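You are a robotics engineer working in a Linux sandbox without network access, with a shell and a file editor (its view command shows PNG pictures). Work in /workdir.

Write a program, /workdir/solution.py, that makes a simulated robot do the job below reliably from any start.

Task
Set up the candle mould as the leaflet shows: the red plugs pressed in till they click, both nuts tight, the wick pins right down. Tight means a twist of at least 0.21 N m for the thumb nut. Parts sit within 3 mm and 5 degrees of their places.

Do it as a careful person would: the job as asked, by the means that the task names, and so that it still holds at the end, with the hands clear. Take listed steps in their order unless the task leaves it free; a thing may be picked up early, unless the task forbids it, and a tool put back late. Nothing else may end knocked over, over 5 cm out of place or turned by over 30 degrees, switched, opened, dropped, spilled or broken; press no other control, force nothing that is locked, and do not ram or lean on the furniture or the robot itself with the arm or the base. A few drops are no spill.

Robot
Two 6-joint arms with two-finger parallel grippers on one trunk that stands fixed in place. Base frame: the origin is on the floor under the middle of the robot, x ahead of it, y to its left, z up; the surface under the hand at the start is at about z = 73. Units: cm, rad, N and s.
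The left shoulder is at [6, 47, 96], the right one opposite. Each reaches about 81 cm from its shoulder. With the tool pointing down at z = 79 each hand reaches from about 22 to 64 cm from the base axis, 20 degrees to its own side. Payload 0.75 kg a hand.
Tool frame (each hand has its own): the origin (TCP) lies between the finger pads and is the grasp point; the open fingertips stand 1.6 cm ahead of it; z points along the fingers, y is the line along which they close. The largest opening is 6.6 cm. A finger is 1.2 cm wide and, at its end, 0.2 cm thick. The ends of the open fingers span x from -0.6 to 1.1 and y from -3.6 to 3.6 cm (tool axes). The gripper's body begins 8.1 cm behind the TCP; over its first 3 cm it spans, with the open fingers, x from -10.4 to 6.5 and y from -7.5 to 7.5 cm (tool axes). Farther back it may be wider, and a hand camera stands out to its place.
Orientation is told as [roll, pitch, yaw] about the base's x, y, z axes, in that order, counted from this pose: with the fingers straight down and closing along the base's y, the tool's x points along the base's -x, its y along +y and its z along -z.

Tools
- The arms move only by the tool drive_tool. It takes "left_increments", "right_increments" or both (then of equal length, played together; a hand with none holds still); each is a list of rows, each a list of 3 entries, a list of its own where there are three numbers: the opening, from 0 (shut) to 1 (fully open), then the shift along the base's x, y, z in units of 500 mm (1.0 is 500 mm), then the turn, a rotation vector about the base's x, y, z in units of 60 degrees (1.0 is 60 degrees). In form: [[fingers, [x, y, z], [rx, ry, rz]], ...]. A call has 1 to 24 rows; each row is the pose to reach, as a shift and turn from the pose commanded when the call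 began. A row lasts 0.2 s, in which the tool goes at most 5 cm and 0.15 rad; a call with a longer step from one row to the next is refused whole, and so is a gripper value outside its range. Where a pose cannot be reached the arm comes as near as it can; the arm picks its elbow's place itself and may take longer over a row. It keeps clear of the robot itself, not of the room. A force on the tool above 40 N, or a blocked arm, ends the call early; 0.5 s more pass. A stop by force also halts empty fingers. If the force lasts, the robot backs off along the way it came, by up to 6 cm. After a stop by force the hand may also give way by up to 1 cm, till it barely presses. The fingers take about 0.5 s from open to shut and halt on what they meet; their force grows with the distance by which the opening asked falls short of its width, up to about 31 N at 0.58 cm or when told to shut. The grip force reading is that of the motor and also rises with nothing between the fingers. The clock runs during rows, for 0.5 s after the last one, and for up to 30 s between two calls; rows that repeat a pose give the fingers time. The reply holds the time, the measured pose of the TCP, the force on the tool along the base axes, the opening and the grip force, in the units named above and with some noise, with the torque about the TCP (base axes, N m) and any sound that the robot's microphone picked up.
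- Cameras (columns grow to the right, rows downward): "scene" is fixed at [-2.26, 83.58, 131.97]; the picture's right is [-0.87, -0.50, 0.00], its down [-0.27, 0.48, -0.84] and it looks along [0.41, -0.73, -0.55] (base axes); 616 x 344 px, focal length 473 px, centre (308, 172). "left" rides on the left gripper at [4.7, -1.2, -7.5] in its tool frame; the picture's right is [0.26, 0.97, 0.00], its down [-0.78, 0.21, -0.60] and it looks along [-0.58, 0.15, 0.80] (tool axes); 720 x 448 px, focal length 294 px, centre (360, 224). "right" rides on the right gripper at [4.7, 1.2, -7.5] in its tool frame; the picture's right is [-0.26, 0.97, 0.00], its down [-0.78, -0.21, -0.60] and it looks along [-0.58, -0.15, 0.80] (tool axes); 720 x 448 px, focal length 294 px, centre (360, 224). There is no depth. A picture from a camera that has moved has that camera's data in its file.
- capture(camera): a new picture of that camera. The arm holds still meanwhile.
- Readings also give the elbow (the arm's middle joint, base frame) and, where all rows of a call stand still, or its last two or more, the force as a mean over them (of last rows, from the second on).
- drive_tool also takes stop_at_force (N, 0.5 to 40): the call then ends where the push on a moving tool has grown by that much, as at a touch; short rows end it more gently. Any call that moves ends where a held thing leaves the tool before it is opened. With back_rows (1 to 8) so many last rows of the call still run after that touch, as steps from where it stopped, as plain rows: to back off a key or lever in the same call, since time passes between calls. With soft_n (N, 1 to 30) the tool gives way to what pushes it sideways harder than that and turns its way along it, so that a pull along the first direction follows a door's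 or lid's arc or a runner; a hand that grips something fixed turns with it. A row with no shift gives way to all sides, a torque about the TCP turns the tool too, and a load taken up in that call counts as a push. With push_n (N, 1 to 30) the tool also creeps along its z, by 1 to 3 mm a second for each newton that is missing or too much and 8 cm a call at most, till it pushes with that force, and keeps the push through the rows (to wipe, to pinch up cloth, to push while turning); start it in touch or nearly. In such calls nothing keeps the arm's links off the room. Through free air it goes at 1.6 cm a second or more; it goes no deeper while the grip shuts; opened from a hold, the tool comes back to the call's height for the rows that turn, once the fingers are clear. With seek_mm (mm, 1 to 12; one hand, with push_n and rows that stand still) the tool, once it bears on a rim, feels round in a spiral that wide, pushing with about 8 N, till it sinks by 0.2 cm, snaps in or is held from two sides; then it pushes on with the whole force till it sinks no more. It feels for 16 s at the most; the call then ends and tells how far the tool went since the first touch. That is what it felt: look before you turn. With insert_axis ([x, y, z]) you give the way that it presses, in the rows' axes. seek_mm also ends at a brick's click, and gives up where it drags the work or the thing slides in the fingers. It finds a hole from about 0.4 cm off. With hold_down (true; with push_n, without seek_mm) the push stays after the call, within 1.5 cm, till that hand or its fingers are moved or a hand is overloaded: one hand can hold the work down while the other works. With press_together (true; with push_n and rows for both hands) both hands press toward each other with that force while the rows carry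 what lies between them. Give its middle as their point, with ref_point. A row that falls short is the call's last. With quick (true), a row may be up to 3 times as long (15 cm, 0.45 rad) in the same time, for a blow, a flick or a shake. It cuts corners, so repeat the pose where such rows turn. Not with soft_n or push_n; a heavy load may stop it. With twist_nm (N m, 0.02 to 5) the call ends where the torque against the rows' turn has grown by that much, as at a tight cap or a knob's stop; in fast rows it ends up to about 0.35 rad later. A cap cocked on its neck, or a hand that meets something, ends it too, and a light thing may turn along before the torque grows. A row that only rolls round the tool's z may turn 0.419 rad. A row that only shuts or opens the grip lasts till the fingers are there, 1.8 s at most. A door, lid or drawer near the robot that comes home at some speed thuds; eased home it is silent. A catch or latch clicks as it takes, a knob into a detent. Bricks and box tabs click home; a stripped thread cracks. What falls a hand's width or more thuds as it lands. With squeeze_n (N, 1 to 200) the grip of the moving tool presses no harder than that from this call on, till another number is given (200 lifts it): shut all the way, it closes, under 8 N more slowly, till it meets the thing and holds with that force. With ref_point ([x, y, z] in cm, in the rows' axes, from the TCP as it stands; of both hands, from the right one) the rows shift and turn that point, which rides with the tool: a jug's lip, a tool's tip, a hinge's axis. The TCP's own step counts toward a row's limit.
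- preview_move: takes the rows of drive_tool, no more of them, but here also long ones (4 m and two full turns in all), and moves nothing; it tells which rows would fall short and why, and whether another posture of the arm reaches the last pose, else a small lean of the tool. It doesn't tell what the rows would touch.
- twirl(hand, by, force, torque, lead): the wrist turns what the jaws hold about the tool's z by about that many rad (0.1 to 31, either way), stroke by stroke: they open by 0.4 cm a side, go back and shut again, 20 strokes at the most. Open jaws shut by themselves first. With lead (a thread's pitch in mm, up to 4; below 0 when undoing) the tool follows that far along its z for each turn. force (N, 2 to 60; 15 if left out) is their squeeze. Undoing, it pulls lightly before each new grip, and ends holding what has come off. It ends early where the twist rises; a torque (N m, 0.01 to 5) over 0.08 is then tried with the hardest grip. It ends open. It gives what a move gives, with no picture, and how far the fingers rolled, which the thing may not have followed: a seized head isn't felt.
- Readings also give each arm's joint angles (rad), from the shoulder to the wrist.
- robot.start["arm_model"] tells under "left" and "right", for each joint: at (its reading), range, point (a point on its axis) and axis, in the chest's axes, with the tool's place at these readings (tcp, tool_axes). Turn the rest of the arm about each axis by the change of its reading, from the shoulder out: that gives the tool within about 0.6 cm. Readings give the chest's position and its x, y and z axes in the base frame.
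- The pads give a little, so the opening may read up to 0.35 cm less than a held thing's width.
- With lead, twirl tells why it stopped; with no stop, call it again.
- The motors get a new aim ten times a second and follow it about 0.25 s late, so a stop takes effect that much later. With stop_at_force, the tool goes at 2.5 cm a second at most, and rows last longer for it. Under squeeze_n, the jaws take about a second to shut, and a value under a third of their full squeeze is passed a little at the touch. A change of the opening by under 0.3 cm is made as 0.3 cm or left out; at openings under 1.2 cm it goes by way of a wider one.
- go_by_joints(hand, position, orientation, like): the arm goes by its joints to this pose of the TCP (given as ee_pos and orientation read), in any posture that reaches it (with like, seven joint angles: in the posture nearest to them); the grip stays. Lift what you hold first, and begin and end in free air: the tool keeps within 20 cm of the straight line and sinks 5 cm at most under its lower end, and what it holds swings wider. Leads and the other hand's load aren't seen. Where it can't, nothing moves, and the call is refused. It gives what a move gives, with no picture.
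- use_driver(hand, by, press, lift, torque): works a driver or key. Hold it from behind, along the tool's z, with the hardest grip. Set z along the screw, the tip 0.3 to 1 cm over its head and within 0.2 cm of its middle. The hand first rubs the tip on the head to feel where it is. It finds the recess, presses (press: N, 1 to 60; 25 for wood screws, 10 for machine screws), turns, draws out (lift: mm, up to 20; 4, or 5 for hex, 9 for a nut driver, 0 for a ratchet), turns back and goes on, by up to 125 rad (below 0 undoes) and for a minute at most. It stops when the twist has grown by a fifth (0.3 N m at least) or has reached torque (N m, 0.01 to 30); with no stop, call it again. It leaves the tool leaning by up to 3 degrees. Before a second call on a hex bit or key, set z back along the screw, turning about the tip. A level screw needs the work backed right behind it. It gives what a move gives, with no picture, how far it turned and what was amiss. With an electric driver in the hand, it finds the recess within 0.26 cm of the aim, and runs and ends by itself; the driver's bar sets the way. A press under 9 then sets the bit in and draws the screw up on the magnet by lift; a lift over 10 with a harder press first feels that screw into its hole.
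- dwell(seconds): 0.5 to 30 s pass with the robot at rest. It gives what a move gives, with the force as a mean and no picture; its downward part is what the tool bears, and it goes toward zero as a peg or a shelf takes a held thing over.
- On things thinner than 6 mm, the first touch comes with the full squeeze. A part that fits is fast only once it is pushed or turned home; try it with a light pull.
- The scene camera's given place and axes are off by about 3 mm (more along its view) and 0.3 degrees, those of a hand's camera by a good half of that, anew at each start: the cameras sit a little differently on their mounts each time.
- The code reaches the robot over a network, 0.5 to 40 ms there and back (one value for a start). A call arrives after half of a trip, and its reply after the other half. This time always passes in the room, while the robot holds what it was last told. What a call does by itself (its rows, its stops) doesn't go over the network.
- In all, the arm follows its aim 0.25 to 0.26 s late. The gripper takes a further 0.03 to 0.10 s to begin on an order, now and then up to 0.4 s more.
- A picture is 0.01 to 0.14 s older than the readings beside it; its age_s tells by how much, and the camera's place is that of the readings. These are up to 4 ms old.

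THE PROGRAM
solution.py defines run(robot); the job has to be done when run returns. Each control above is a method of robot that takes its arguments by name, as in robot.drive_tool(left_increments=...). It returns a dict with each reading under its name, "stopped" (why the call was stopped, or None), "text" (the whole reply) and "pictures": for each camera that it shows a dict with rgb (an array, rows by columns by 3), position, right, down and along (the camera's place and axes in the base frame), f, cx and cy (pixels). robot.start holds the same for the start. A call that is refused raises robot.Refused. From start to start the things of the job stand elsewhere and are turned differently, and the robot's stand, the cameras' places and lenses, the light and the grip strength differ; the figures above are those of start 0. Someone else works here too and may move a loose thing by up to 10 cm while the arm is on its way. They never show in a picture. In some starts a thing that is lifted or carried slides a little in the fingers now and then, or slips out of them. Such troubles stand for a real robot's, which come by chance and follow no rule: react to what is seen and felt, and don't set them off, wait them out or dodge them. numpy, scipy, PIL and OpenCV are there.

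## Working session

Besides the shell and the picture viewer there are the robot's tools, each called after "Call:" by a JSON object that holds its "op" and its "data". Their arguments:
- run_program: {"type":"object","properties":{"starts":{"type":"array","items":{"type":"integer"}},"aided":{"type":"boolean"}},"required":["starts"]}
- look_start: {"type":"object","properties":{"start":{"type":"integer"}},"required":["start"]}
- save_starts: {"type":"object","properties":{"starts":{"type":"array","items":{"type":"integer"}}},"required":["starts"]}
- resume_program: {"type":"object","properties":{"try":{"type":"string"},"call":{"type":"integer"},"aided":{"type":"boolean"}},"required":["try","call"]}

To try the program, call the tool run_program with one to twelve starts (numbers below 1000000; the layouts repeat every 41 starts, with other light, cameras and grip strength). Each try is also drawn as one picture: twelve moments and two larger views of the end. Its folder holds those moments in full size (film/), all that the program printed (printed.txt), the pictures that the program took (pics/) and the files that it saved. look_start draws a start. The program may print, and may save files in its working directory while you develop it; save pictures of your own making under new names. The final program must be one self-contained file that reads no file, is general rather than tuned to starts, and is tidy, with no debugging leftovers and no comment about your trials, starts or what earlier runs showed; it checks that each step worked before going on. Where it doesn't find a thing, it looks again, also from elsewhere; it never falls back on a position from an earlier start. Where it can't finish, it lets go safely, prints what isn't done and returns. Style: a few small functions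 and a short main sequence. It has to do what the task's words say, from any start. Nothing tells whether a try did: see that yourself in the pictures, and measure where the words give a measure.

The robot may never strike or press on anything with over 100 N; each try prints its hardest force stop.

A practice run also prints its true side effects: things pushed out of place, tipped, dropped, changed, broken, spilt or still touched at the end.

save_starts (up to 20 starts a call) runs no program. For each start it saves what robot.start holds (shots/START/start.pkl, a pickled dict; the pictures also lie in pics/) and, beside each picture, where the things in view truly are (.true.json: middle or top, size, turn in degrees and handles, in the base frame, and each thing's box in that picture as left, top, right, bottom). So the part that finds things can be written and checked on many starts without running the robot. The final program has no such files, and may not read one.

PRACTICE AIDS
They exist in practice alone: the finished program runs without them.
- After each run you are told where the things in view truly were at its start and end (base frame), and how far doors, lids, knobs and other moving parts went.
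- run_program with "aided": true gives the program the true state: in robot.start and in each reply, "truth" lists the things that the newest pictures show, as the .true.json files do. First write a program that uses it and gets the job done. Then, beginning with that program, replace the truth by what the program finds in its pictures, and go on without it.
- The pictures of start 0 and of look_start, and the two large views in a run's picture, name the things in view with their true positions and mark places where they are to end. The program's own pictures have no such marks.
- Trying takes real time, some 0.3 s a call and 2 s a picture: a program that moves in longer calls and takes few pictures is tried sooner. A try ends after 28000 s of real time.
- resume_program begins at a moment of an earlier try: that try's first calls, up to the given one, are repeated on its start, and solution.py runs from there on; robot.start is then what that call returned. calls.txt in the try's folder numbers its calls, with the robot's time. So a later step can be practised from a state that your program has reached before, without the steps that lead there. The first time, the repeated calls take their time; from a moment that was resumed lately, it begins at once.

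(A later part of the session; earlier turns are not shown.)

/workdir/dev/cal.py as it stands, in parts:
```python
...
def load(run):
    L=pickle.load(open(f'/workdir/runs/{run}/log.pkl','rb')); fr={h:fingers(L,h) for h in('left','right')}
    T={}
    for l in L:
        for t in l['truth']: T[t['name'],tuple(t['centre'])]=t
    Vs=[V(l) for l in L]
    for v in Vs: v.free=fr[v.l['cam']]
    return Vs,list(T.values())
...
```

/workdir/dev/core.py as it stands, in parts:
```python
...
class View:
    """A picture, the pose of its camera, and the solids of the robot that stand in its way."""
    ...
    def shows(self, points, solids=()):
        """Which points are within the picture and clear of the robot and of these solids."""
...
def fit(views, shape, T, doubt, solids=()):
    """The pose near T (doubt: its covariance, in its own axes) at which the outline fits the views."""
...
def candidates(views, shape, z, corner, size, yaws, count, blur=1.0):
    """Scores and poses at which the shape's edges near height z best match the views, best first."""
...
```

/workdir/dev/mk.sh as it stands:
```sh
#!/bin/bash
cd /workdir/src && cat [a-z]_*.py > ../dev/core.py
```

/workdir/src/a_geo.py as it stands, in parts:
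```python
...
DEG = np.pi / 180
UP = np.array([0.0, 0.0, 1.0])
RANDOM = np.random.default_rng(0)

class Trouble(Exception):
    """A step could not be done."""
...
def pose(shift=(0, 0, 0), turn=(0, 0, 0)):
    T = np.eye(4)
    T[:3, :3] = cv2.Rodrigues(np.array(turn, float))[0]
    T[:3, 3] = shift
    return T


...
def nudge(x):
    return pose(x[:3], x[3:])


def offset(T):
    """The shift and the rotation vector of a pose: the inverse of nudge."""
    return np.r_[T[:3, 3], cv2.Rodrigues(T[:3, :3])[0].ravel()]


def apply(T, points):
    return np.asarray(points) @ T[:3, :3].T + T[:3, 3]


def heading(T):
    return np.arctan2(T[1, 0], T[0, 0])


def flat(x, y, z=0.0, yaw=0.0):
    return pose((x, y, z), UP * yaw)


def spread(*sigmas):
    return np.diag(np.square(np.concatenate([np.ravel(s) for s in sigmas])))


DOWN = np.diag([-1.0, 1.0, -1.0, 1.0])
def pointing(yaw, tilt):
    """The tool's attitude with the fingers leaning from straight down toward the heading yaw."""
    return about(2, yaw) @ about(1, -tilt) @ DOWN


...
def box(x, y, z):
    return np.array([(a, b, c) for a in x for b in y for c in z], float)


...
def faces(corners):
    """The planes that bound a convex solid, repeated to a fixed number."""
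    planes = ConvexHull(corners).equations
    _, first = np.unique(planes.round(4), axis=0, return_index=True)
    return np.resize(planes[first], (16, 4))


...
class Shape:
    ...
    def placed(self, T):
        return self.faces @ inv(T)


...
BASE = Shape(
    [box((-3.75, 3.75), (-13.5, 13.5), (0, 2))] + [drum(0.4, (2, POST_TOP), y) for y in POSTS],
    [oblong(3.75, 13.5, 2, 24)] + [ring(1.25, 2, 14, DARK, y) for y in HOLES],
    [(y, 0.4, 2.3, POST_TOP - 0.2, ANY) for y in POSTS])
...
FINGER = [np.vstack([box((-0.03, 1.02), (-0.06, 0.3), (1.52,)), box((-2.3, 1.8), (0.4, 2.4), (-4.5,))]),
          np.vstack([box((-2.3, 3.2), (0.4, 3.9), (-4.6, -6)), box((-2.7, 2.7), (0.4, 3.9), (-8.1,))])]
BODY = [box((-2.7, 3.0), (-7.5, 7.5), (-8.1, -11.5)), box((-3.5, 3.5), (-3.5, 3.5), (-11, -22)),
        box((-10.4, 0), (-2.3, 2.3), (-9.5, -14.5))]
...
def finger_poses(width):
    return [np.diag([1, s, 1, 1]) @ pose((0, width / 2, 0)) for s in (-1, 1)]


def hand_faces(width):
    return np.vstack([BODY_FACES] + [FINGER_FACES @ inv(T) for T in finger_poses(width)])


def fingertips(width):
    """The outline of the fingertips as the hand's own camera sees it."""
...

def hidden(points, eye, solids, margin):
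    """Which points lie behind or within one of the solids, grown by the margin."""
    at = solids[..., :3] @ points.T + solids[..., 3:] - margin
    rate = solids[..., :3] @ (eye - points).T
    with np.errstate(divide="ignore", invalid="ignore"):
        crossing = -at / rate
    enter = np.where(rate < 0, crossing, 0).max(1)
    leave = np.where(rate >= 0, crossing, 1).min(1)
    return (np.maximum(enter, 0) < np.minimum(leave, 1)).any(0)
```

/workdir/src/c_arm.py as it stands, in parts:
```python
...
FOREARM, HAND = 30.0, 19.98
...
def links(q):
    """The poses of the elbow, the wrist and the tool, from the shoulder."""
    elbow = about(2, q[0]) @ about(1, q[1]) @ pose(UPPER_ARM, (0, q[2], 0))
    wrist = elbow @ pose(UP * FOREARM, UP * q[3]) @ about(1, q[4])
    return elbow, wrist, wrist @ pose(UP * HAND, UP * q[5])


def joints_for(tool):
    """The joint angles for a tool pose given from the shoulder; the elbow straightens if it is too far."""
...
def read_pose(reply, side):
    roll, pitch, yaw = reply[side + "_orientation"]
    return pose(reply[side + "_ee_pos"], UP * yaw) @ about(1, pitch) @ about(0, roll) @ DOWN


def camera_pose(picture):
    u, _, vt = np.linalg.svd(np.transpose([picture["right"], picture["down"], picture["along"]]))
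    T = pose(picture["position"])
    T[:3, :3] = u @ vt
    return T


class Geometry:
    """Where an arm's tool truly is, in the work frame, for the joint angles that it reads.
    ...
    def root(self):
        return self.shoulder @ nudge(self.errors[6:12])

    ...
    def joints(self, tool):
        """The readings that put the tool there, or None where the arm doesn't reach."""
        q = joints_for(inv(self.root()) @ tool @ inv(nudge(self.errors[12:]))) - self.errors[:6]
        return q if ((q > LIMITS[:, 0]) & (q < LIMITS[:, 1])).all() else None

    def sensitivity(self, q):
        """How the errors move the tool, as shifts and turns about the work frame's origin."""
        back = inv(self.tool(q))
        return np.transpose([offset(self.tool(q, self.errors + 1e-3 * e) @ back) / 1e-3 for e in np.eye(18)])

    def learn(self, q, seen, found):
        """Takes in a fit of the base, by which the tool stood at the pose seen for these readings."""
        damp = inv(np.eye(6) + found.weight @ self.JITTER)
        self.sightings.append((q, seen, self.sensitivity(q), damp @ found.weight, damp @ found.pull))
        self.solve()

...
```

View /workdir/v/b.png

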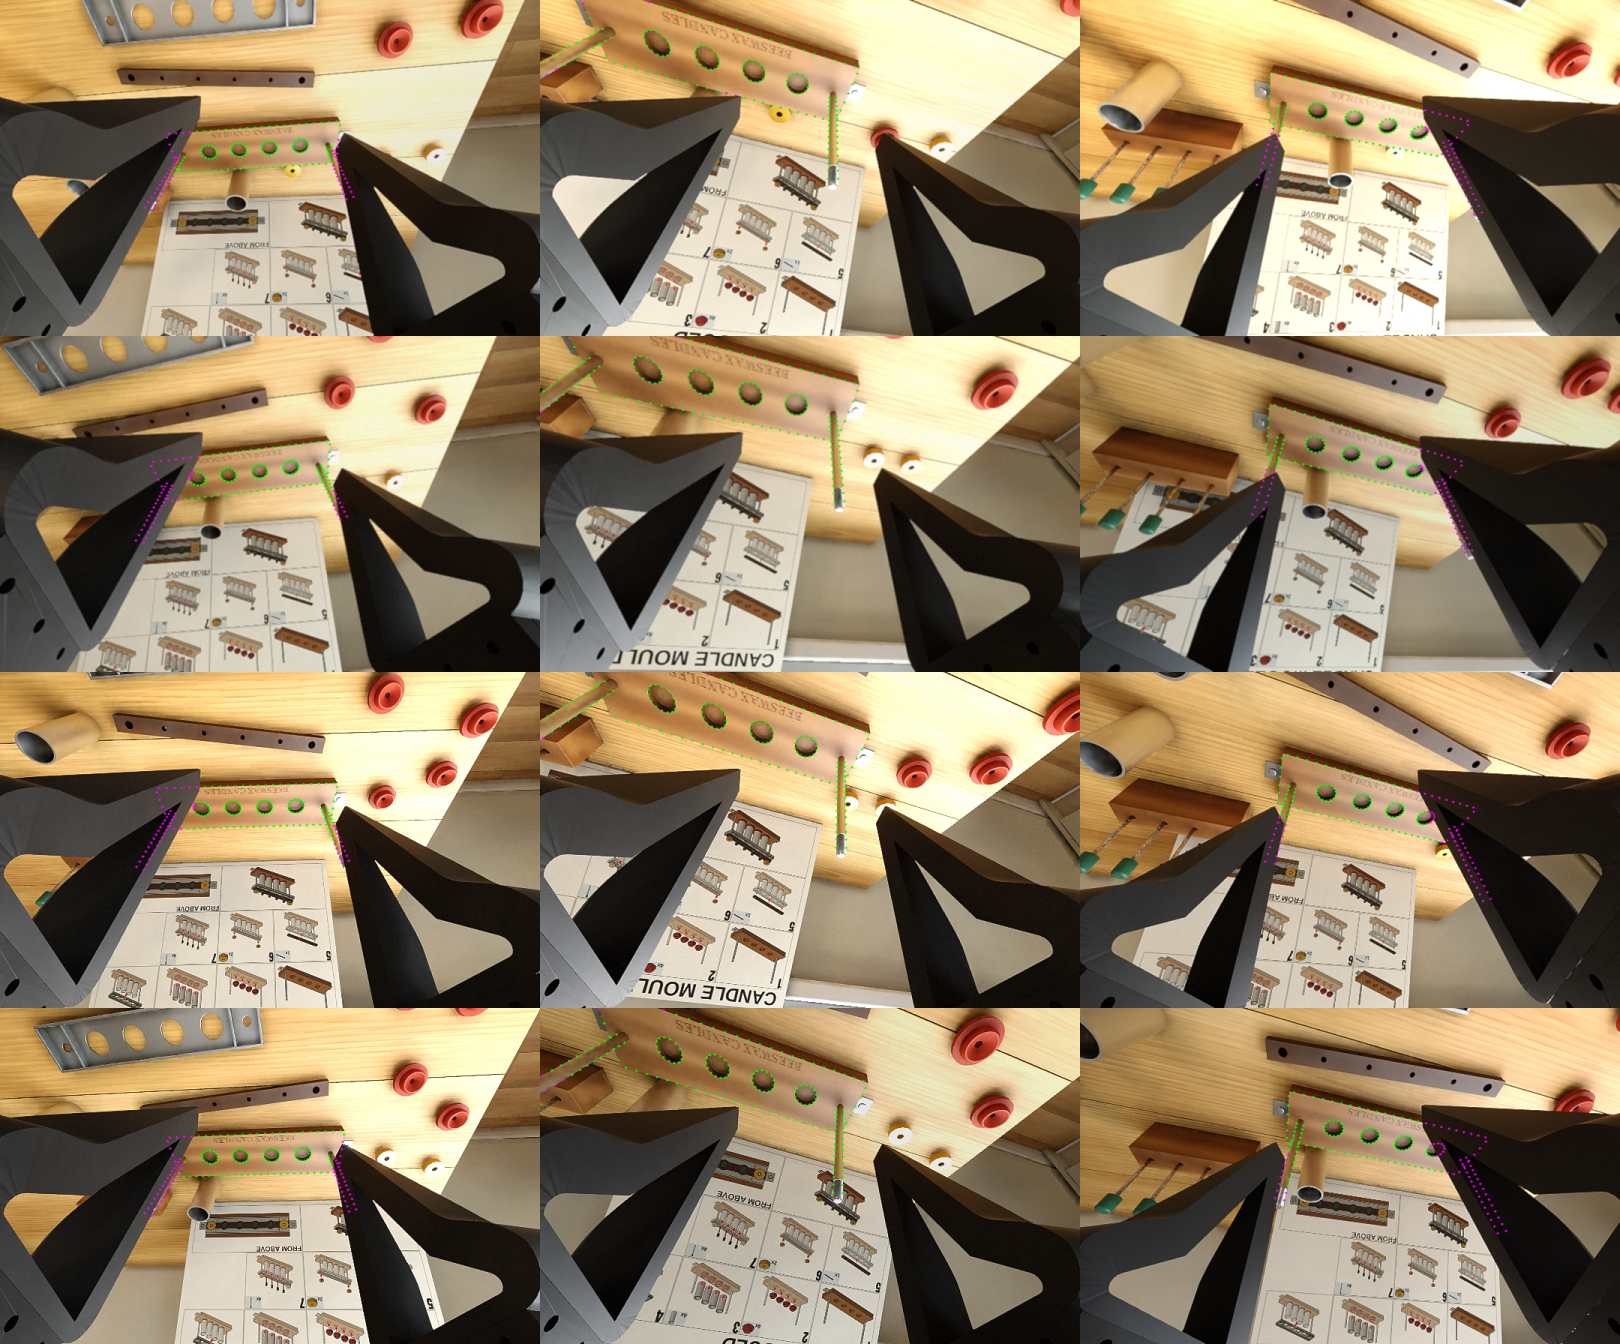

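```bash
cd /workdir; df -h . /tmp | cat; ls runs/008_start5 runs/008_start5/pics | head -30; head -5 runs/008_start5/calls.txt | cut -c1-300; du -sh runs/*; python3 - <<'E'
import pickle,cv2,glob,numpy as np
s=pickle.load(open('shots/5/start.pkl','rb')); print({k:(v if k not in('pictures','text') else '...') for k,v in s.items()})
L=pickle.load(open('runs/008_start5/log.pkl','rb'))
f=sorted(glob.glob('runs/008_start5/pics/*left.png')); print(f[:3])
for g in f[:3]: print(abs(cv2.imread(g)[:,:,::-1].astype(int)-L[0]['pic']['rgb']).max())
print({k:v for k,v in L[0]['pic'].items() if k!='rgb'})
E
grep -i -B1 -A3 "stop" runs/008_start5/printed.txt | head -30
```

```text
Filesystem      Size  Used Avail Use% Mounted on
/dev/vda        252G  1.9G   80G   3% /
/dev/vda        252G  1.9G   80G   3% /
runs/008_start5:
calls.txt
film
film.png
log.pkl
pics
printed.txt
solution.py

runs/008_start5/pics:
000_left.json
000_left.png
000_right.json
000_right.png
000_scene.json
000_scene.png
063_left.json
063_left.png
065_left.json
065_left.png
067_left.json
067_left.png
069_left.json
069_left.png
071_left.json
071_left.png
074_left.json
074_left.png
079_right.json
079_right.png
1 0.1 s preview_move
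2 5.4 s drive_tool
3 6.8 s drive_tool
4 17.3 s dwell
5 22.6 s drive_tool
1.4M	runs/002_start1
9.3M	runs/005_start0
14M	runs/006_start5
55M	runs/007_start21
57M	runs/007_start23
56M	runs/007_start28
54M	runs/007_start8
21M	runs/008_start5
{'stopped': None, 'text': '...', 'time_s': 0.0, 'left_ee_pos': [32.13, 14.84, 100.99], 'left_orientation': [0.014, 0.011, -0.003], 'left_contact_force': [-0.5, 0.6, 0.7], 'left_ft_torque': [0.01, 0.01, -0.06], 'left_grip_width': 6.59, 'left_finger_force': 0.0, 'left_joint angles': [0.888, 0.206, 0.0, 1.471, 0.0, 1.482, 0.885], 'left_elbow': [13.49, 37.69, 124.09], 'right_ee_pos': [32.69, -13.28, 100.9], 'right_orientation': [-0.015, 0.014, 0.003], 'right_contact_force': [0.3, 0.3, 0.2], 'right_ft_torque': [0.02, 0.05, 0.01], 'right_grip_width': 6.59, 'right_finger_force': 0.0, 'right_joint angles': [0.901, 0.262, 0.0, 1.395, 0.002, 1.506, 0.895], 'right_elbow': [14.4, -36.39, 123.41], 'chest position': [-0.01, 0.0, 96.01], 'chest axes': [[1.0, 0.0, 0.0], [0.0, 1.0, 0.0], [0.0, 0.0, 1.0]], 'pictures': '...', 'arm_model': {'left': {'at': [0.88872, 0.2063, 0.0, 1.47149, 0.0, 1.48248, 0.88401], 'range': [[-3.05433, 3.05433], [-1.81514, 1.22173], [0.0, 0.0], [0.03491, 3.10669], [-3.05433, 3.05433], [-1.8326, 2.19911], [-3.05433, 3.05433]], 'point': [[6.0, 47.0, -4.8], [6.0, 47.0, 0.0], [6.0, 47.0, 0.0], [13.55, 37.71, 28.14], [26.08, 22.27, 26.01], [32.35, 14.55, 24.94], [32.23, 14.7, 14.47]], 'axis': [[0.0, 0.0, -1.0], [0.7762, 0.6305, 0.0], [0.0, 0.0, 0.0], [0.7762, 0.6305, 0.0], [-0.6269, 0.7718, 0.1067], [0.7762, 0.6305, -0.0001], [0.0117, -0.0143, 0.9998]], 'slides': [False, False, False, False, False, False, False], 'tcp': [32.13, 14.84, 4.97], 'tool_axes': [[-0.9999, 0.0037, 0.011], [0.0039, 0.9999, 0.0143], [-0.0109, 0.0143, -0.9998]]},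 'right': {'at': [0.90076, 0.2625, 0.0, 1.39382, 0.00122, 1.50657, 0.89535], 'range': [[-3.05433, 3.05433], [-1.81514, 1.22173], [0.0, 0.0], [0.03491, 3.10669], [-3.05433, 3.05433], [-1.8326, 2.19911], [-3.05433, 3.05433]], 'point': [[6.0, -47.0, -4.8], [6.0, -47.0, 0.0], [6.0, -47.0, 0.0], [14.41, -36.39, 27.43], [26.78, -20.77, 25.72], [32.97, -12.96, 24.86], [32.82, -13.13, 14.39]], 'axis': [[0.0, 0.0, 1.0], [-0.7838, 0.6211, 0.0], [0.0, 0.0, 0.0], [-0.7838, 0.6211, 0.0], [0.6188, 0.7809, -0.0854], [-0.7837, 0.6211, 0.0011], [-0.0141, -0.016, -0.9998]], 'slides': [False, False, False, False, False, False, False], 'tcp': [32.7, -13.28, 4.89], 'tool_axes': [[-0.9999, -0.0043, 0.0134], [-0.0046, 0.9999, -0.0159], [-0.0133, -0.016, -0.9998]]}}}
['runs/008_start5/pics/000_left.png', 'runs/008_start5/pics/063_left.png', 'runs/008_start5/pics/065_left.png']
255
0
255
{'position': array([ 51.45,  43.34, 109.78]), 'right': array([-0.1602,  0.9665, -0.2004]), 'down': array([0.0573, 0.2118, 0.9756]), 'along': array([ 0.9854,  0.1448, -0.0894]), 'f': 293.7, 'cx': 360.0, 'cy': 224.0, 'age_s': 0.048}
dwell e [ -1  -5   6   8 -26  -9] tau [-0.13  0.17  0.79 -0.02  0.51  0.  ] dp [ 0.36 -0.14  0.37]
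!! stopped in row 6 (left hand): the force on the tool passed its limit at 47 N (the readings are from after the stop); the commanded pose is now the measured one []
go e [ 210 -466  862   17   66 -495] tau [ 0.43  0.29 -0.09  0.16 -0.21  0.12] dp [-16.57  23.67  -5.25]
dwell e [ 210 -468  865   23   62 -495] tau [0.22 0.15 0.24 0.09 0.13 0.02] dp [-16.57  23.72  -5.28]
dith e [ 210 -472  869   23   62 -504] tau [ 0.28 -0.05 -0.61  0.07 -0.35  0.01] dp [-16.59  23.76  -5.22]
--
     [39.86, 24.13, 74.47] [-11.0, 7.3, 30.3] [0.16, 0.17, 0.02]
!! stopped in row 3 (left hand): the force on the tool passed its limit at 46 N (the readings are from after the stop); the commanded pose is now the measured one []
press 72.5 e [  0  51  -5   0 -57   2] tau [  0.41 -11.81   0.21   0.16   3.59   0.03] dp [ 0.17 -0.12 -2.  ]
     [39.83, 24.12, 74.5] [-1.8, -0.5, 6.5] [0.03, 0.05, -0.03]
press 71.5 e [  0  77 -10   0 -73   2] tau [-0.29 -5.77  0.3  -0.11  1.97 -0.03] dp [ 0.13 -0.03 -2.96]
     [39.87, 24.03, 74.46] [-8.6, 4.6, 20.0] [0.12, 0.14, 0.03]
!! stopped in row 4 (left hand): the force on the tool passed its limit at 41 N (the readings are from after the stop); the commanded pose is now the measured one []
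press 70.5 e [  2 104 -16   0 -96   2] tau [ -0.14 -10.36   0.64  -0.04   3.38  -0.02] dp [ 0.15 -0.03 -3.98]
     [39.85, 24.03, 74.48] [-0.9, 0.2, 7.2] [0.03, -0.02, 0.02]
press 69.5 e [   2  131  -22    0 -115    2] tau [-0.21 -5.61  0.44 -0.12  2.01 -0.05] dp [ 0.13 -0.02 -4.96]
```

```bash
cd /workdir/src && python3 - <<'E'
s=open('a_geo.py').read()
a=s.index('def hidden(')
s=s[:a]+'''def skin(solids, spacing):
    """Points all over the surfaces of these solids."""
    points = []
    for corners in solids:
        for a, b, c in corners[ConvexHull(corners).simplices]:
            n = int(max(norm(a - b), norm(b - c), norm(c - a)) / spacing * 1.5) + 1
            points += [a + (i * (b - a) + j * (c - a)) / n for i in range(n + 1) for j in range(n + 1 - i)]
    points = np.vstack([*solids, points])
    return points[np.unique(np.rint(points / spacing), axis=0, return_index=True)[1]]


def distances(points, solids):
    """For each solid, how far the nearest of the points stays outside it."""
    centre = (points.min(0) + points.max(0)) / 2
    gaps = (solids @ np.r_[centre, 1]).max(1) - norm(points - centre, axis=1).max()
    near = solids[gaps < 3].astype(np.float32)
    gaps[gaps < 3] = (near[..., :3] @ points.T.astype(np.float32) + near[..., 3:]).max(1).min(1)
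    return gaps


'''+s[a:]
open('a_geo.py','w').write(s)
E
cat >> c_arm.py <<'E'


FINGER_SKIN = np.vstack([skin(FINGER[:1], 0.55), skin(FINGER[1:], 0.9)])
BODY_SKIN = skin(BODY, 1.3)
FOREARM_BOX = box((-3, 3), (-3, 3), (-3, FOREARM + 3))
FOREARM_FACES, FOREARM_SKIN = faces(FOREARM_BOX)[None], skin([FOREARM_BOX], 3)
FULL_WIDTH = 6.6


class Stopped(Trouble):
    """The robot ended a move early."""


class Arm:
    """One arm with its camera. Its joints are soft and stick, so each is aimed past where it is to go."""

    def __init__(self, robot, side):
        start = robot.start
        self.robot, self.side = robot, side
        self.mount = pose(np.round(np.add(start["chest position"], start["arm_model"][side]["point"][1]), 1))
        self.geometry = Geometry(pose(-UP * TABLE_HEIGHT) @ self.mount)
        self.lens = inv(read_pose(start, side)) @ camera_pose(start["pictures"][side])
        self.sag = np.array([0, -0.014, -0.009, 0, 0, 0])
        self.slack = np.array([0.003, 0.010, 0.006, 0.003, 0.003, 0.004])
        self.way = np.zeros(6)
        self.opening = FULL_WIDTH
        self.held, self.grip = None, None
        self.read(start)
        self.aim = self.q + self.sag

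    def read(self, reply):
        self.reply = reply
        self.q = joints_for(inv(self.mount) @ read_pose(reply, self.side))
        self.width = reply[self.side + "_grip_width"]

    def tool(self):
        return self.geometry.tool(self.q)

    def restart(self):
        """Gives the arm an absolute aim where it stands, so that all later shifts count from a known pose."""
        T = self.mount @ links(self.q + self.sag)[2]
        M = T @ DOWN
        angles = np.round([np.arctan2(M[2, 1], M[2, 2]), -np.arcsin(M[2, 0]), heading(M)], 3).tolist()
        told = {self.side + "_ee_pos": T[:3, 3].round(2).tolist(), self.side + "_orientation": angles}
        self.read(self.robot.go_by_joints(hand=self.side, position=told[self.side + "_ee_pos"], orientation=angles,
                                          like=self.reply[self.side + "_joint angles"]))
        self.aim = joints_for(inv(self.mount) @ read_pose(told, self.side))

    def send(self, aims, **options):
        """Plays these joint aims, one a row."""
        rows = [self.aim]
        for aim in aims:
            step = offset(inv(links(rows[-1])[2]) @ links(aim)[2])
            count = int(max(norm(step[:3]) / 4.5, norm(step[3:]) / 0.14)) + 1
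            rows += list(np.linspace(rows[-1], aim, count + 1)[1:])
        for first in range(1, len(rows), 22):
            start, increments = links(self.aim)[2], []
            for self.aim in rows[first:first + 22]:
                T = links(self.aim)[2]
                increments.append([self.opening / FULL_WIDTH, ((T - start)[:3, 3] / 50).tolist(),
                                   (offset(T @ inv(start))[3:] / (60 * DEG)).tolist()])
            self.read(self.robot.drive_tool(**{self.side + "_increments": increments}, **options))
            if self.reply["stopped"]:
                self.aim = self.q.copy()
                raise Stopped(self.reply["stopped"])

    def follow(self, path, pace=3.5):
        """Goes through these joint angles at up to pace cm a row, easing in and out."""
        path = np.array([self.q, *path])
        steps = np.diff(path, axis=0)
        marks = np.r_[0, np.cumsum(np.maximum(norm(steps[:, :3], axis=1) * 45, norm(steps[:, 3:], axis=1) * 28) + 1e-6)]
        count = int(marks[-1] / pace) + 2
        speeds = np.minimum(np.minimum(np.arange(count) + 1, count - np.arange(count) - 0.3), 2)
        aims = []
        for mark in marks[-1] * np.cumsum(speeds) / speeds.sum():
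            leg = steps[min(np.searchsorted(marks, mark), len(steps)) - 1]
            self.way = np.where(abs(leg) > 0.001, np.sign(leg), self.way)
            aims.append([np.interp(mark, marks, joint) for joint in path.T] + self.sag + self.slack * self.way)
        self.send(aims + aims[-1:])

    def look(self):
        picture = self.robot.capture(camera=self.side)["pictures"][self.side]
        return View(picture, self.tool() @ self.lens, hand_faces(self.width) @ self.lens)

    def solids(self):
        """The hand and the forearm where they stand."""
        forearm = self.geometry.root() @ links(self.q + self.geometry.errors[:6])[0]
        return np.vstack([hand_faces(self.width) @ inv(self.tool()), FOREARM_FACES @ inv(forearm)])

    def gaps(self, q, solids, width=None, load=True):
        """How far the arm at these angles, with what it holds, stays from each solid."""
        tool = self.geometry.tool(q)
        forearm = self.geometry.root() @ links(q + self.geometry.errors[:6])[0]
        fingers = np.vstack([apply(tool @ T, FINGER_SKIN) for T in finger_poses(self.width if width is None else width)])
        gaps = [distances(fingers, solids), distances(apply(tool, BODY_SKIN), solids) - 0.6,
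                distances(apply(forearm, FOREARM_SKIN), solids) - 2]
        if self.held and load:
            gaps.append(distances(apply(tool @ self.grip, self.held.kind.skin), solids))
        return np.min(gaps, 0)

    def line(self, start, end):
        """Joint angles that take the tool straight from one pose to another, or None."""
        move = offset(inv(start) @ end)
        count = int(max(norm(move[:3]) / 1.5, norm(move[3:]) / 0.08)) + 1
        path = [self.geometry.joints(start @ nudge(move * k / count)) for k in range(1, count + 1)]
        return None if any(q is None for q in path) else path

    def raised(self, T, height):
        """The tool's pose lifted to this height, and drawn toward the shoulder as far as that needs."""
        back = (self.geometry.root() - T)[:3, 3] * (1, 1, 0)
        for share in np.arange(0, 0.4, 0.03):
            via = pose(UP * max(0, height - T[2, 3]) + back * share) @ T
            if self.geometry.joints(via) is not None:
                return via
        return T

    def route(self, goal, solids):
        """The lowest way to these joint angles that keeps well clear: up, across and down. Or None."""
        ends = self.tool(), self.geometry.tool(goal)
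        floors = [min(self.gaps(q, solids).min() - 0.25, 0.8) for q in (self.q, goal)]
        best, best_gap = None, 0.3
        for height in (0, 5, 8, 12, 16, 20, 24, 28, 32, 37):
            legs = [self.line(T, self.raised(T, height)) if height > T[2, 3] else [q]
                    for T, q in zip(ends, (self.q, goal))]
            if None in legs:
                continue
            a, b = legs[0][-1], legs[1][-1]
            gap = min(self.gaps(q, solids).min() for q in np.linspace(a, b, int(norm(b - a) / 0.06) + 2))
            if gap > best_gap and all(self.gaps(q, solids).min() > floor for leg, floor in zip(legs, floors) for q in leg):
                best, best_gap = legs[0] + legs[1][::-1] + [goal], gap
                if gap > 1.6:
                    break
        return best
E
sed -i 's/^RANDOM = /TABLE_HEIGHT = 73.0\nRANDOM = /' a_geo.py
cat > d_bench.py <<'E'


# ---------------------------------------------------------------- the bench

TABLE = faces(box((-80, 80), (-120, 120), (-5, 0)))[None]
UNEXPLORED = np.array([faces(box((-80, 80), (-120, 120), (0, 15.5))),
                       faces(np.vstack([box((10, 50), (-120, 120), (0,)), box((23, 50), (-120, 120), (28,))]))])
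GAZE = np.array([-0.25, 0.0, 0.97])
# Where the left camera looks first: x, y on the table, and the hand's heading and tilt in degrees.
SURVEY = [(0, 2, -40, 15), (0, 4, -75, 25), (0, 10, -100, 0), (7, 6, -55, 5), (-2, 0, -15, 20), (-15, 2, -15, -10),
          (-15, 24, -15, -10), (-2, 26, -95, -5), (-2, 24, -15, 5), (12, 24, -15, 15)]


class Bench:
    """The two arms and all that they know of the things on the table."""

    def __init__(self, robot):
        self.robot = robot
        self.arms = [Arm(robot, "left"), Arm(robot, "right")]
        self.fixtures = UNEXPLORED
        self.parts = []

    def other(self, arm):
        return self.arms[arm is self.arms[0]]

    def solids(self, *skip):
        loose = [p.kind.shape.placed(p.pose) for p in self.parts if p not in skip and not any(p is a.held for a in self.arms)]
        return np.vstack([self.fixtures, *loose])

    def obstacles(self, arm, *skip):
        return np.vstack([TABLE, self.solids(*skip), self.other(arm).solids() - (0, 0, 0, 2.5)])

    def travel(self, arm, goal):
        path = arm.route(goal, self.obstacles(arm))
        if path is None:
            raise Trouble(f"the {arm.side} arm has no clear way")
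        arm.follow(path)

    def park(self, arm):
        side = np.sign(arm.mount[1, 3])
        rest = joints_for(pose((23, -4 * side, 8)) @ pointing(-0.2 * side, 0))
        if abs(arm.q - rest).max() > 0.05:
            self.travel(arm, rest)

    def viewpoints(self, arm, target, yaw, tilt, distance):
        """Free joint angles from which the camera sees a point, the nearest to the wished ones first."""
        solids = self.obstacles(arm)
        changes = [(y, t, d) for y in (0, -15, 15, -30, 30) for t in (0, -10, 10, 20, 30, 40) for d in (0, -4, 4, 9, 15)]
        for y, t, d in sorted(changes, key=lambda c: norm(np.divide(c, (15, 10, 5)))):
            T = pointing(yaw + y * DEG, tilt + t * DEG)
            T[:3, 3] = target - apply(T, arm.lens[:3, 3] + (distance + d) * GAZE)
            q = arm.geometry.joints(T)
            if q is not None and arm.gaps(q, solids).min() > 1.8:
                yield q

    def look(self, arm):
        """A new view, its camera set right by the base where that shows."""
        view, geometry = arm.look(), arm.geometry
        slopes = geometry.sensitivity(arm.q)
        others = [self.other(arm).solids()] + [p.kind.shape.placed(p.pose) for p in self.parts]
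        found = fit([view], BASE, np.eye(4), 2 * (slopes @ geometry.doubt @ slopes.T + geometry.JITTER), others)
        if found.match > 0.6 and found.count > 25:
            view.camera = inv(found.pose) @ view.camera
            geometry.learn(arm.q, view.camera @ inv(arm.lens), found)
        view.found = found
        return view

    def find_base(self, arm):
        """Looks for the base and makes it the origin of this arm's work frame."""
        side, views = np.sign(arm.mount[1, 3]), []
        for x, y, tilt in ((31, 8, 27), (27, 10, 12), (36, 12, 33), (31, 18, 22), (30, 2, 22)):
            arm.follow([joints_for(inv(arm.mount) @ pose((x, y * side, TABLE_HEIGHT + 27)) @ pointing(-0.26 * side, tilt * DEG))])
            view = arm.look()
            views.append(View(dict(rgb=view.rgb, f=view.focal, cx=view.centre[0] + 0.5, cy=view.centre[1] + 0.5), arm.lens, TABLE[:0]))
            tips = fit(views, fingertips(arm.width), np.eye(4), spread([0.2, 0.2, 0.25], [0.05 * DEG] * 3))
            arm.lens = inv(tips.pose) @ arm.lens
            view.camera, view.screens = arm.tool() @ arm.lens, hand_faces(arm.width) @ arm.lens
            corner = arm.geometry.shoulder[:2, 3] - arm.mount[:2, 3] + (22, -35)
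            wide = spread([1.5, 1.5, 2], [3 * DEG] * 3)
            starts = candidates([view], BASE, 2, corner, (50, 70), np.arange(-18, 19, 3) * DEG, 12, 2.5)
            fits = [fit([view], BASE, T, wide) for _, T in starts]
            best = max(fits, key=lambda f: f.match * f.count / (f.count + 30))
            fits += [fit([view], BASE, best.pose @ pose((0, y, 0)), wide / 4) for y in (-5, 0, 5)]
            best = max(fits, key=lambda f: f.match * f.count / (f.count + 30))
            print(arm.side, "tips", offset(tips.pose)[:3].round(2), round(tips.match, 2), "base", offset(best.pose).round(2), round(best.match, 2), best.count)
            if best.match > 0.85 and best.count > 100:
                view.camera = inv(best.pose) @ view.camera
                for each in self.arms:
                    if not each.geometry.sightings:
                        each.geometry.shoulder = inv(flat(*best.pose[:2, 3], 0, heading(best.pose))) @ each.geometry.shoulder
                arm.geometry.learn(arm.q, view.camera @ inv(arm.lens), best)
                return view
        raise Trouble("the mould's base was not found")

    def survey(self):
        """Calibrates both arms and returns their views of the whole table."""
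        views = []
        for arm in self.arms:
            arm.restart()
            side = np.sign(arm.mount[1, 3])
            arm.follow([joints_for(pose((23, -4 * side, 8)) @ pointing(-0.2 * side, 0))])
        for arm in self.arms:
            side = np.sign(arm.mount[1, 3])
            taken = [(arm.q, self.find_base(arm))]
            taken[0] = (arm.q, taken[0][1])
            for x, y, yaw, tilt in SURVEY + [(0, 42, -15, 5), (-14, 40, -15, -10), (15, 38, -15, 15)] * int(side < 0):
                q = next(self.viewpoints(arm, np.array([x, y * side, 0]), yaw * side * DEG, tilt * DEG, 35), None)
                if q is not None:
                    self.travel(arm, q)
                    taken.append((arm.q, self.look(arm)))
            self.park(arm)
            for q, view in taken:
                view.camera = arm.geometry.tool(q) @ arm.lens
                views.append(view)
        return views
E
../dev/mk.sh; cd ../dev; cat > harness.py <<'E'
import pickle,cv2,time,numpy as np
np.set_printoptions(precision=2,suppress=True,linewidth=200)
def pack(r):
    r=dict(r)
    if r.get('pictures'): r['pictures']={k:dict(p,rgb=cv2.imencode('.png',p['rgb'],[cv2.IMWRITE_PNG_COMPRESSION,1])[1]) for k,p in r['pictures'].items()}
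    return r
def unpack(r):
    r=dict(r)
    if r.get('pictures'): r['pictures']={k:dict(p,rgb=cv2.imdecode(p['rgb'],1)) for k,p in r['pictures'].items()}
    return r
class Rec:
    """records all calls"""
    def __init__(s,robot,n=0):
        s.robot=robot; s.start=robot.start; s.Refused=robot.Refused; s.f=open('calls.pkl','wb'); s.n=n; s.t={}; s.truth=s.start.get('truth')
        pickle.dump(('start',{},pack(s.start)),s.f)
    def __getattr__(s,name):
        def call(**k):
            t=time.time(); r=getattr(s.robot,name)(**k); s.n+=1; a=s.t.setdefault(name,[0,0]); a[0]+=1; a[1]+=time.time()-t
            if r.get('truth'): s.truth=r['truth']
            pickle.dump((name,k,pack(r)),s.f); s.f.flush(); return r
        return call
def calls(run):
    f=open(f'/workdir/runs/{run}/calls.pkl','rb'); L=[]
    while True:
        try: L.append(pickle.load(f))
        except EOFError: return L
class End(BaseException): pass
class Replay:
    class Refused(Exception): pass
    def __init__(s,run,n=0):
        s.L=calls(run); s.start=unpack(s.L[0][2]); s.n=n; s.k=0; s.truth=None
    def __getattr__(s,name):
        def call(**k):
            s.k+=1; s.n+=1
            if s.k>=len(s.L) or s.L[s.k][0]!=name: raise End(f'{s.k} {name}')
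            r=unpack(s.L[s.k][2]); s.truth=r.get('truth') or s.truth; return r
        return call
E
cat > ../solution.py <<'E'
import sys; sys.path.insert(0,'/workdir/dev')
from core import *
from harness import *
def run(robot):
    r=Rec(robot); t=time.time(); b=Bench(r); log=[]
    send=Arm.send
    def send2(s,aims,**k):
        q=s.q; send(s,aims,**k); log.append((s.side,q,s.aim.copy(),s.q,s.way.copy(),s.reply[s.side+'_contact_force']))
    Arm.send=send2
    V=b.survey()
    print(' '.join('%.2f/%d'%(v.found.match,v.found.count) for v in V if hasattr(v,'found')))
    for a in b.arms:
        print(a.geometry.errors[:6]/DEG,a.geometry.errors[6:])
    pickle.dump([(v.camera,v.screens) for v in V],open('cams.pkl','wb'))
    rng=np.random.default_rng(1)
    for a in b.arms:
        side=np.sign(a.mount[1,3])
        for i in range(5):
            while 1:
                q=a.geometry.joints(pose((rng.uniform(-20,4),side*rng.uniform(-5,30),21))@pointing(-side*rng.uniform(0,1.4),rng.uniform(0,.6)))
                if q is not None and a.gaps(q,b.obstacles(a)).min()>2: break
            b.travel(a,q)
            for s in (.02,.006,.006,.003):
                a.follow([q+rng.choice([-1,1],6)*s],1)
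        b.park(a)
    pickle.dump(log,open('fric.pkl','wb')); print(time.time()-t,r.t)
E
cat > fake.py <<'E'
from core import *
import pickle
s=pickle.load(open('../shots/5/start.pkl','rb'))
class R: start=s
import time
b=Bench(R); print(len(FINGER_SKIN),len(BODY_SKIN),len(FOREARM_SKIN))
for B in ((50,0),(55,-10),(40,5),(50,-15),(50,10)):
  for a in b.arms:
    side=np.sign(a.mount[1,3]); a.geometry.shoulder=pose((-B[0],-B[1],-73))@a.mount; a.q=joints_for(pose((23, -4 * side, 8)) @ pointing(-0.2 * side, 0))
  for a in b.arms:
    side=np.sign(a.mount[1,3]); q0=a.q; t=time.time(); o=[]
    for x,y,yaw,tilt in SURVEY:
        q=next(b.viewpoints(a,np.array([x,y*side,0]),yaw*side*DEG,tilt*DEG,35),None)
        if q is None: o.append('-'); continue
        p=a.route(q,b.obstacles(a)); a.q=q; T=a.tool(); o.append('%s z%d t%d'%(p and len(p),T[2,3],np.arccos(-T[2,2])/DEG))
    a.q=q0; print(B,a.side,o,'%.1f'%(time.time()-t))
E
python3 fake.py
```

```text
338 588 106
(50, 0) left ['3 z24 t15', '3 z22 t24', '3 z25 t9', '3 z24 t14', '3 z23 t20', '3 z22 t10', '3 z26 t10', '3 z26 t4', '3 z26 t4', '3 z24 t14'] 0.2
(50, 0) right ['3 z24 t14', '3 z22 t25', '3 z25 t10', '3 z24 t15', '3 z23 t19', '3 z22 t10', '3 z26 t10', '3 z26 t5', '3 z25 t5', '3 z24 t14'] 0.2
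(55, -10) left ['3 z22 t25', '3 z22 t24', '3 z23 t20', '3 z22 t24', '3 z20 t29', '3 z21 t10', '3 z26 t10', '3 z26 t5', '3 z26 t5', '3 z24 t14'] 0.2
(55, -10) right ['3 z24 t14', '3 z22 t24', '3 z22 t0', '3 z24 t14', '3 z23 t19', '3 z26 t10', '3 z26 t9', '3 z26 t5', '3 z25 t5', '3 z24 t15'] 0.2
(40, 5) left ['3 z24 t15', '3 z22 t25', '3 z26 t0', '3 z26 t5', '3 z23 t20', '3 z26 t10', '3 z26 t10', '3 z26 t4', '3 z26 t5', '3 z24 t14'] 0.2
(40, 5) right ['3 z24 t15', '3 z22 t25', '3 z26 t0', '3 z25 t5', '3 z23 t20', '3 z22 t10', '3 z26 t10', '3 z26 t4', '3 z25 t5', '3 z24 t14'] 0.2
(50, -15) left ['3 z22 t25', '3 z22 t25', '3 z23 t19', '3 z22 t25', '3 z20 t29', '3 z25 t10', '3 z26 t10', '3 z26 t5', '3 z26 t5', '3 z24 t14'] 0.2
(50, -15) right ['3 z24 t14', '3 z22 t25', '3 z26 t0', '3 z25 t5', '3 z23 t19', '3 z26 t10', '3 z26 t10', '3 z26 t4', '3 z25 t4', '3 z24 t14'] 0.2
(50, 10) left ['3 z24 t15', '3 z22 t25', '3 z26 t0', '3 z26 t4', '3 z23 t20', '3 z26 t9', '3 z26 t10', '3 z26 t5', '3 z26 t5', '3 z24 t15'] 0.2
(50, 10) right ['3 z24 t15', '3 z22 t25', '3 z23 t19', '3 z27 t14', '3 z23 t20', '3 z25 t9', '3 z26 t10', '3 z26 t4', '3 z25 t5', '3 z24 t14'] 0.2
```

Call:
{"op": "run_program", "data": {"starts": [5,12,18,37], "aided": true}}

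```text
start 5: the program ran to its end; ended at 189 s after 110 calls; force stops 0; side effects: none; picture: runs/009_start5/film.png
truly, at the start (base frame, cm): pouring pan middle [34.1, 0.0, 73.7], turned -91.0 degrees; wick bar middle [40.2, 0.0, 73.6], turned -90.0 degrees; mould tube middle [39.6, -29.7, 77.2], turned 164.0 degrees; wick pin middle [58.2, -19.5, 80.0], turned -90.0 degrees; mould tube middle [43.1, -23.3, 77.2], turned -105.0 degrees; wick pin middle [58.2, -22.9, 80.0], turned -90.0 degrees; mould tube middle [44.7, -3.2, 77.2], turned -14.0 degrees; wick pin middle [58.2, -26.3, 80.0], turned -90.0 degrees; mould tube middle [56.2, -9.1, 77.2], turned -79.0 degrees; wick pin middle [58.2, -29.7, 80.0], turned -90.0 degrees; rubber plug middle [32.7, 28.5, 74.2], turned -3.0 degrees; rubber plug middle [32.4, 19.3, 74.2], turned -73.0 degrees; rubber plug middle [43.5, 27.4, 74.2], turned 127.0 degrees; rubber plug middle [42.7, 19.0, 74.2], turned 178.0 degrees; thumb nut middle [56.4, 24.4, 73.7], turned 29.0 degrees; thumb nut middle [56.7, 3.3, 73.7], turned -117.0 degrees
truly, at the end (base frame, cm): pouring pan middle [34.1, 0.0, 73.7], turned -91.0 degrees; wick bar middle [40.2, 0.0, 73.6], turned -90.0 degrees; mould tube middle [39.6, -29.7, 77.2], turned 164.0 degrees; wick pin middle [58.2, -19.5, 80.0], turned -90.0 degrees; mould tube middle [43.1, -23.3, 77.2], turned -105.0 degrees; wick pin middle [58.2, -22.9, 80.0], turned -90.0 degrees; mould tube middle [44.7, -3.2, 77.2], turned -14.0 degrees; wick pin middle [58.2, -26.3, 80.0], turned -90.0 degrees; mould tube middle [56.2, -9.1, 77.2], turned -79.0 degrees; wick pin middle [58.2, -29.7, 80.0], turned -90.0 degrees; rubber plug middle [32.7, 28.5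, 74.2], turned -3.0 degrees; rubber plug middle [32.4, 19.3, 74.2], turned -73.0 degrees; rubber plug middle [43.5, 27.4, 74.2], turned 127.0 degrees; rubber plug middle [42.7, 19.0, 74.2], turned 178.0 degrees; thumb nut middle [56.4, 24.4, 73.7], turned 29.0 degrees; thumb nut middle [56.7, 3.3, 73.7], turned -117.0 degrees
left tips [-0.01 -0.05 -0.02] 0.96 base [51.65 -1.67  1.3   0.01 -0.07 -0.06] 0.89 136
right tips [ 0.18 -0.15 -0.36] 1.0 base [-0.62  1.13  0.18 -0.   -0.02  0.04] 0.85 140
0.92/128 0.87/170 0.93/171 0.95/98 0.87/120 0.90/129 0.95/41 0.92/163 0.89/56 0.86/21 0.92/126 0.93/171 0.96/170 0.97/95 0.85/121 0.89/133 0.88/41 0.96/163 0.78/49 0.94/21 0.78/12 0.00/0 0.00/0
[-0.31 -0.04 -0.38 -4.13  1.68 -0.26] [ 4.63  1.17  0.08 -0.    0.   -0.03 -0.05  0.   -0.11  0.   -0.   -0.  ]
[-0.2  -0.2  -0.01  1.73 -0.4  -2.17] [-0.2   0.27  0.01  0.    0.   -0.03  0.    0.05 -0.04  0.   -0.   -0.  ]
228.94067311286926 {'go_by_joints': [2, 1.7103245258331299], 'drive_tool': [83, 193.60731148719788], 'capture': [25, 29.734607934951782]}

start 12: the program ran to its end; ended at 183 s after 109 calls; force stops 0; side effects: none; picture: runs/009_start12/film.png
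truly, at the start (base frame, cm): pouring pan middle [36.7, -13.3, 73.7], turned -84.0 degrees; wick bar middle [46.8, -7.1, 73.6], turned -86.0 degrees; mould tube middle [60.7, -16.7, 77.2], turned -94.0 degrees; wick pin middle [63.2, -24.5, 80.0], turned -90.0 degrees; mould tube middle [45.0, -41.7, 77.2], turned -113.0 degrees; wick pin middle [63.2, -27.9, 80.0], turned -90.0 degrees; mould tube middle [49.6, -33.7, 77.2], turned -61.0 degrees; wick pin middle [63.2, -31.3, 80.0], turned -90.0 degrees; mould tube middle [36.4, -36.6, 77.2], turned -41.0 degrees; wick pin middle [63.2, -34.7, 80.0], turned -90.0 degrees; rubber plug middle [37.6, 24.4, 74.2], turned -58.0 degrees; rubber plug middle [40.1, 16.4, 74.2], turned -113.0 degrees; rubber plug middle [51.9, 15.7, 74.2], turned -90.0 degrees; rubber plug middle [46.2, 15.0, 74.2], turned -90.0 degrees; thumb nut middle [71.1, 22.7, 73.7], turned 38.0 degrees; thumb nut middle [39.7, 6.5, 73.7], turned 124.0 degrees
truly, at the end (base frame, cm): pouring pan middle [36.7, -13.3, 73.7], turned -84.0 degrees; wick bar middle [46.8, -7.1, 73.6], turned -86.0 degrees; mould tube middle [60.7, -16.7, 77.2], turned -94.0 degrees; wick pin middle [63.2, -24.5, 80.0], turned -90.0 degrees; mould tube middle [45.0, -41.7, 77.2], turned -113.0 degrees; wick pin middle [63.2, -27.9, 80.0], turned -90.0 degrees; mould tube middle [49.6, -33.7, 77.2], turned -61.0 degrees; wick pin middle [63.2, -31.3, 80.0], turned -90.0 degrees; mould tube middle [36.4, -36.6, 77.2], turned -41.0 degrees; wick pin middle [63.2, -34.7, 80.0], turned -90.0 degrees; rubber plug middle [37.6, 24.4, 74.2], turned -58.0 degrees; rubber plug middle [40.1, 16.4, 74.2], turned -113.0 degrees; rubber plug middle [51.9, 15.7, 74.2], turned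 -90.0 degrees; rubber plug middle [46.2, 15.0, 74.2], turned -90.0 degrees; thumb nut middle [71.1, 22.7, 73.7], turned 38.0 degrees; thumb nut middle [39.7, 6.5, 73.7], turned 124.0 degrees
left tips [ 0.1   0.   -0.09] 0.92 base [55.03 -3.29 -1.56  0.03  0.03 -0.01] 0.97 127
right tips [ 0.15  0.01 -0.3 ] 0.96 base [ 0.15 -2.39 -0.35  0.01  0.01 -0.04] 0.97 159
0.94/123 0.93/170 0.94/163 0.87/103 0.98/121 0.92/167 0.95/35 0.90/157 0.92/51 0.89/22 0.95/126 0.95/171 0.98/166 0.95/98 0.94/125 0.93/131 1.00/34 0.96/163 0.96/55 0.99/23 1.00/6 0.00/0 0.00/0
[-0.26  0.24 -0.34  1.19 -1.92 -1.95] [-0.47  2.24  0.11  0.    0.   -0.01 -0.13 -0.   -0.14 -0.    0.   -0.  ]
[-0.51  0.01 -0.5   0.05  0.24 -2.71] [-2.04  1.53  0.03  0.    0.   -0.04 -0.08  0.03 -0.05  0.   -0.   -0.  ]
222.41228890419006 {'go_by_joints': [2, 2.670325994491577], 'drive_tool': [82, 185.14515948295593], 'capture': [25, 30.482178926467896]}

start 18: the program ran to its end; ended at 181 s after 109 calls; force stops 0; side effects: none; picture: runs/009_start18/film.png
truly, at the start (base frame, cm): pouring pan middle [35.8, 1.9, 73.7], turned -90.0 degrees; wick bar middle [61.5, 17.9, 73.6], turned 96.0 degrees; mould tube middle [54.9, -43.2, 77.2], turned -169.0 degrees; wick pin middle [63.2, -19.5, 80.0], turned -90.0 degrees; mould tube middle [48.4, -10.3, 77.2], turned 12.0 degrees; wick pin middle [63.2, -22.9, 80.0], turned -90.0 degrees; mould tube middle [45.1, -4.5, 77.2], turned 163.0 degrees; wick pin middle [63.2, -26.3, 80.0], turned -90.0 degrees; mould tube middle [44.8, -28.9, 77.2], turned 143.0 degrees; wick pin middle [63.2, -29.7, 80.0], turned -90.0 degrees; rubber plug middle [37.6, 27.4, 74.2], turned -110.0 degrees; rubber plug middle [41.7, 20.2, 74.2], turned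 -85.0 degrees; rubber plug middle [52.8, 30.4, 74.2], turned -116.0 degrees; rubber plug middle [48.3, 9.6, 74.2], turned 159.0 degrees; thumb nut middle [53.2, 21.7, 73.7], turned 176.0 degrees; thumb nut middle [48.1, 17.8, 73.7], turned 173.0 degrees
truly, at the end (base frame, cm): pouring pan middle [35.8, 1.9, 73.7], turned -90.0 degrees; wick bar middle [61.5, 17.9, 73.6], turned 96.0 degrees; mould tube middle [54.9, -43.2, 77.2], turned -169.0 degrees; wick pin middle [63.2, -19.5, 80.0], turned -90.0 degrees; mould tube middle [48.4, -10.3, 77.2], turned 12.0 degrees; wick pin middle [63.2, -22.9, 80.0], turned -90.0 degrees; mould tube middle [45.1, -4.5, 77.2], turned 163.0 degrees; wick pin middle [63.2, -26.3, 80.0], turned -90.0 degrees; mould tube middle [44.8, -28.9, 77.2], turned 143.0 degrees; wick pin middle [63.2, -29.7, 80.0], turned -90.0 degrees; rubber plug middle [37.6, 27.4, 74.2], turned -110.0 degrees; rubber plug middle [41.7, 20.2, 74.2], turned -85.0 degrees; rubber plug middle [52.8, 30.4, 74.2], turned -116.0 degrees; rubber plug middle [48.3, 9.6, 74.2], turned 159.0 degrees; thumb nut middle [53.2, 21.7, 73.7], turned 176.0 degrees; thumb nut middle [48.1, 17.8, 73.7], turned 173.0 degrees
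left tips [ 0.02 -0.19 -0.1 ] 0.95 base [56.13 -0.61  1.   -0.01 -0.03 -0.  ] 0.93 131
right tips [ 0.09 -0.22 -0.16] 0.94 base [-2.03  1.64 -0.02  0.06  0.04 -0.04] 0.87 125
0.97/129 0.94/170 0.94/165 0.97/97 0.93/120 0.96/167 1.00/43 0.93/163 0.96/54 0.85/21 0.96/121 0.97/166 0.96/166 0.96/107 0.91/125 0.94/133 0.95/20 0.95/165 0.96/55 0.84/21 1.00/7 0.00/0 0.00/0
[ 0.06  0.04 -0.18 -2.32  0.74  1.5 ] [ 1.2  -0.34  0.04  0.   -0.    0.01 -0.01  0.02 -0.06 -0.   -0.    0.  ]
[-0.35 -0.02  0.63 -2.1   1.33 -1.97] [-2.24  3.27  0.22 -0.01 -0.   -0.02 -0.04  0.1  -0.06  0.   -0.   -0.  ]
223.07469773292542 {'go_by_joints': [2, 2.287888765335083], 'drive_tool': [82, 187.04993057250977], 'capture': [25, 30.104435682296753]}

start 37: the program ran to its end; ended at 187 s after 109 calls; force stops 0; side effects: none; picture: runs/009_start37/film.png
truly, at the start (base frame, cm): pouring pan middle [32.0, 3.3, 73.7], turned -99.0 degrees; wick bar middle [41.0, 2.6, 73.6], turned -98.0 degrees; mould tube middle [67.9, -21.6, 77.2], turned 159.0 degrees; wick pin middle [58.2, -14.5, 80.0], turned -90.0 degrees; mould tube middle [38.0, -26.4, 77.2], turned 146.0 degrees; wick pin middle [58.2, -17.9, 80.0], turned -90.0 degrees; mould tube middle [36.0, -33.6, 77.2], turned 86.0 degrees; wick pin middle [58.2, -21.3, 80.0], turned -90.0 degrees; mould tube middle [53.6, -19.7, 77.2], turned -136.0 degrees; wick pin middle [58.2, -24.7, 80.0], turned -90.0 degrees; rubber plug middle [30.8, 33.8, 74.2], turned 87.0 degrees; rubber plug middle [31.9, 22.4, 74.2], turned -108.0 degrees; rubber plug middle [41.9, 31.0, 74.2], turned -180.0 degrees; rubber plug middle [38.9, 22.5, 74.2], turned 134.0 degrees; thumb nut middle [48.2, 33.4, 73.7], turned 31.0 degrees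; thumb nut middle [53.8, 23.3, 73.7], turned -169.0 degrees
truly, at the end (base frame, cm): pouring pan middle [32.0, 3.3, 73.7], turned -99.0 degrees; wick bar middle [41.0, 2.6, 73.6], turned -98.0 degrees; mould tube middle [67.9, -21.6, 77.2], turned 159.0 degrees; wick pin middle [58.2, -14.5, 80.0], turned -90.0 degrees; mould tube middle [38.0, -26.4, 77.2], turned 146.0 degrees; wick pin middle [58.2, -17.9, 80.0], turned -90.0 degrees; mould tube middle [36.0, -33.6, 77.2], turned 86.0 degrees; wick pin middle [58.2, -21.3, 80.0], turned -90.0 degrees; mould tube middle [53.6, -19.7, 77.2], turned -136.0 degrees; wick pin middle [58.2, -24.7, 80.0], turned -90.0 degrees; rubber plug middle [30.8, 33.8, 74.2], turned 87.0 degrees; rubber plug middle [31.9, 22.4, 74.2], turned -108.0 degrees; rubber plug middle [41.9, 31.0, 74.2], turned -180.0 degrees; rubber plug middle [38.9, 22.5, 74.2], turned 134.0 degrees; thumb nut middle [48.2, 33.4, 73.7], turned 31.0 degrees; thumb nut middle [53.8, 23.3, 73.7], turned -169.0 degrees
left tips [ 0.17  0.05 -0.24] 0.88 base [51.22  6.1   0.04  0.04 -0.02 -0.02] 0.98 141
right tips [-0.28  0.11  0.1 ] 1.0 base [-1.6  -1.03 -0.28  0.01  0.02  0.01] 0.98 158
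0.97/126 0.93/170 0.92/171 0.97/99 0.98/123 0.91/142 0.95/37 0.90/164 1.00/64 0.98/23 0.96/128 0.95/171 0.99/165 0.97/107 0.98/121 0.98/140 1.00/34 0.97/163 1.00/61 0.92/22 1.00/10 0.00/0 0.00/0
[-0.16  0.06 -0.51 -1.7  -1.15 -0.44] [ 0.99  1.99  0.07  0.    0.   -0.01 -0.03  0.03 -0.04 -0.   -0.01 -0.  ]
[ 0.15 -0.09  0.45 -1.08 -0.07  0.56] [-0.53  0.33  0.17 -0.   -0.    0.   -0.    0.03 -0.04 -0.   -0.    0.  ]
228.9254870414734 {'go_by_joints': [2, 2.6744306087493896], 'drive_tool': [82, 191.62971901893616], 'capture': [25, 30.86973476409912]}
```

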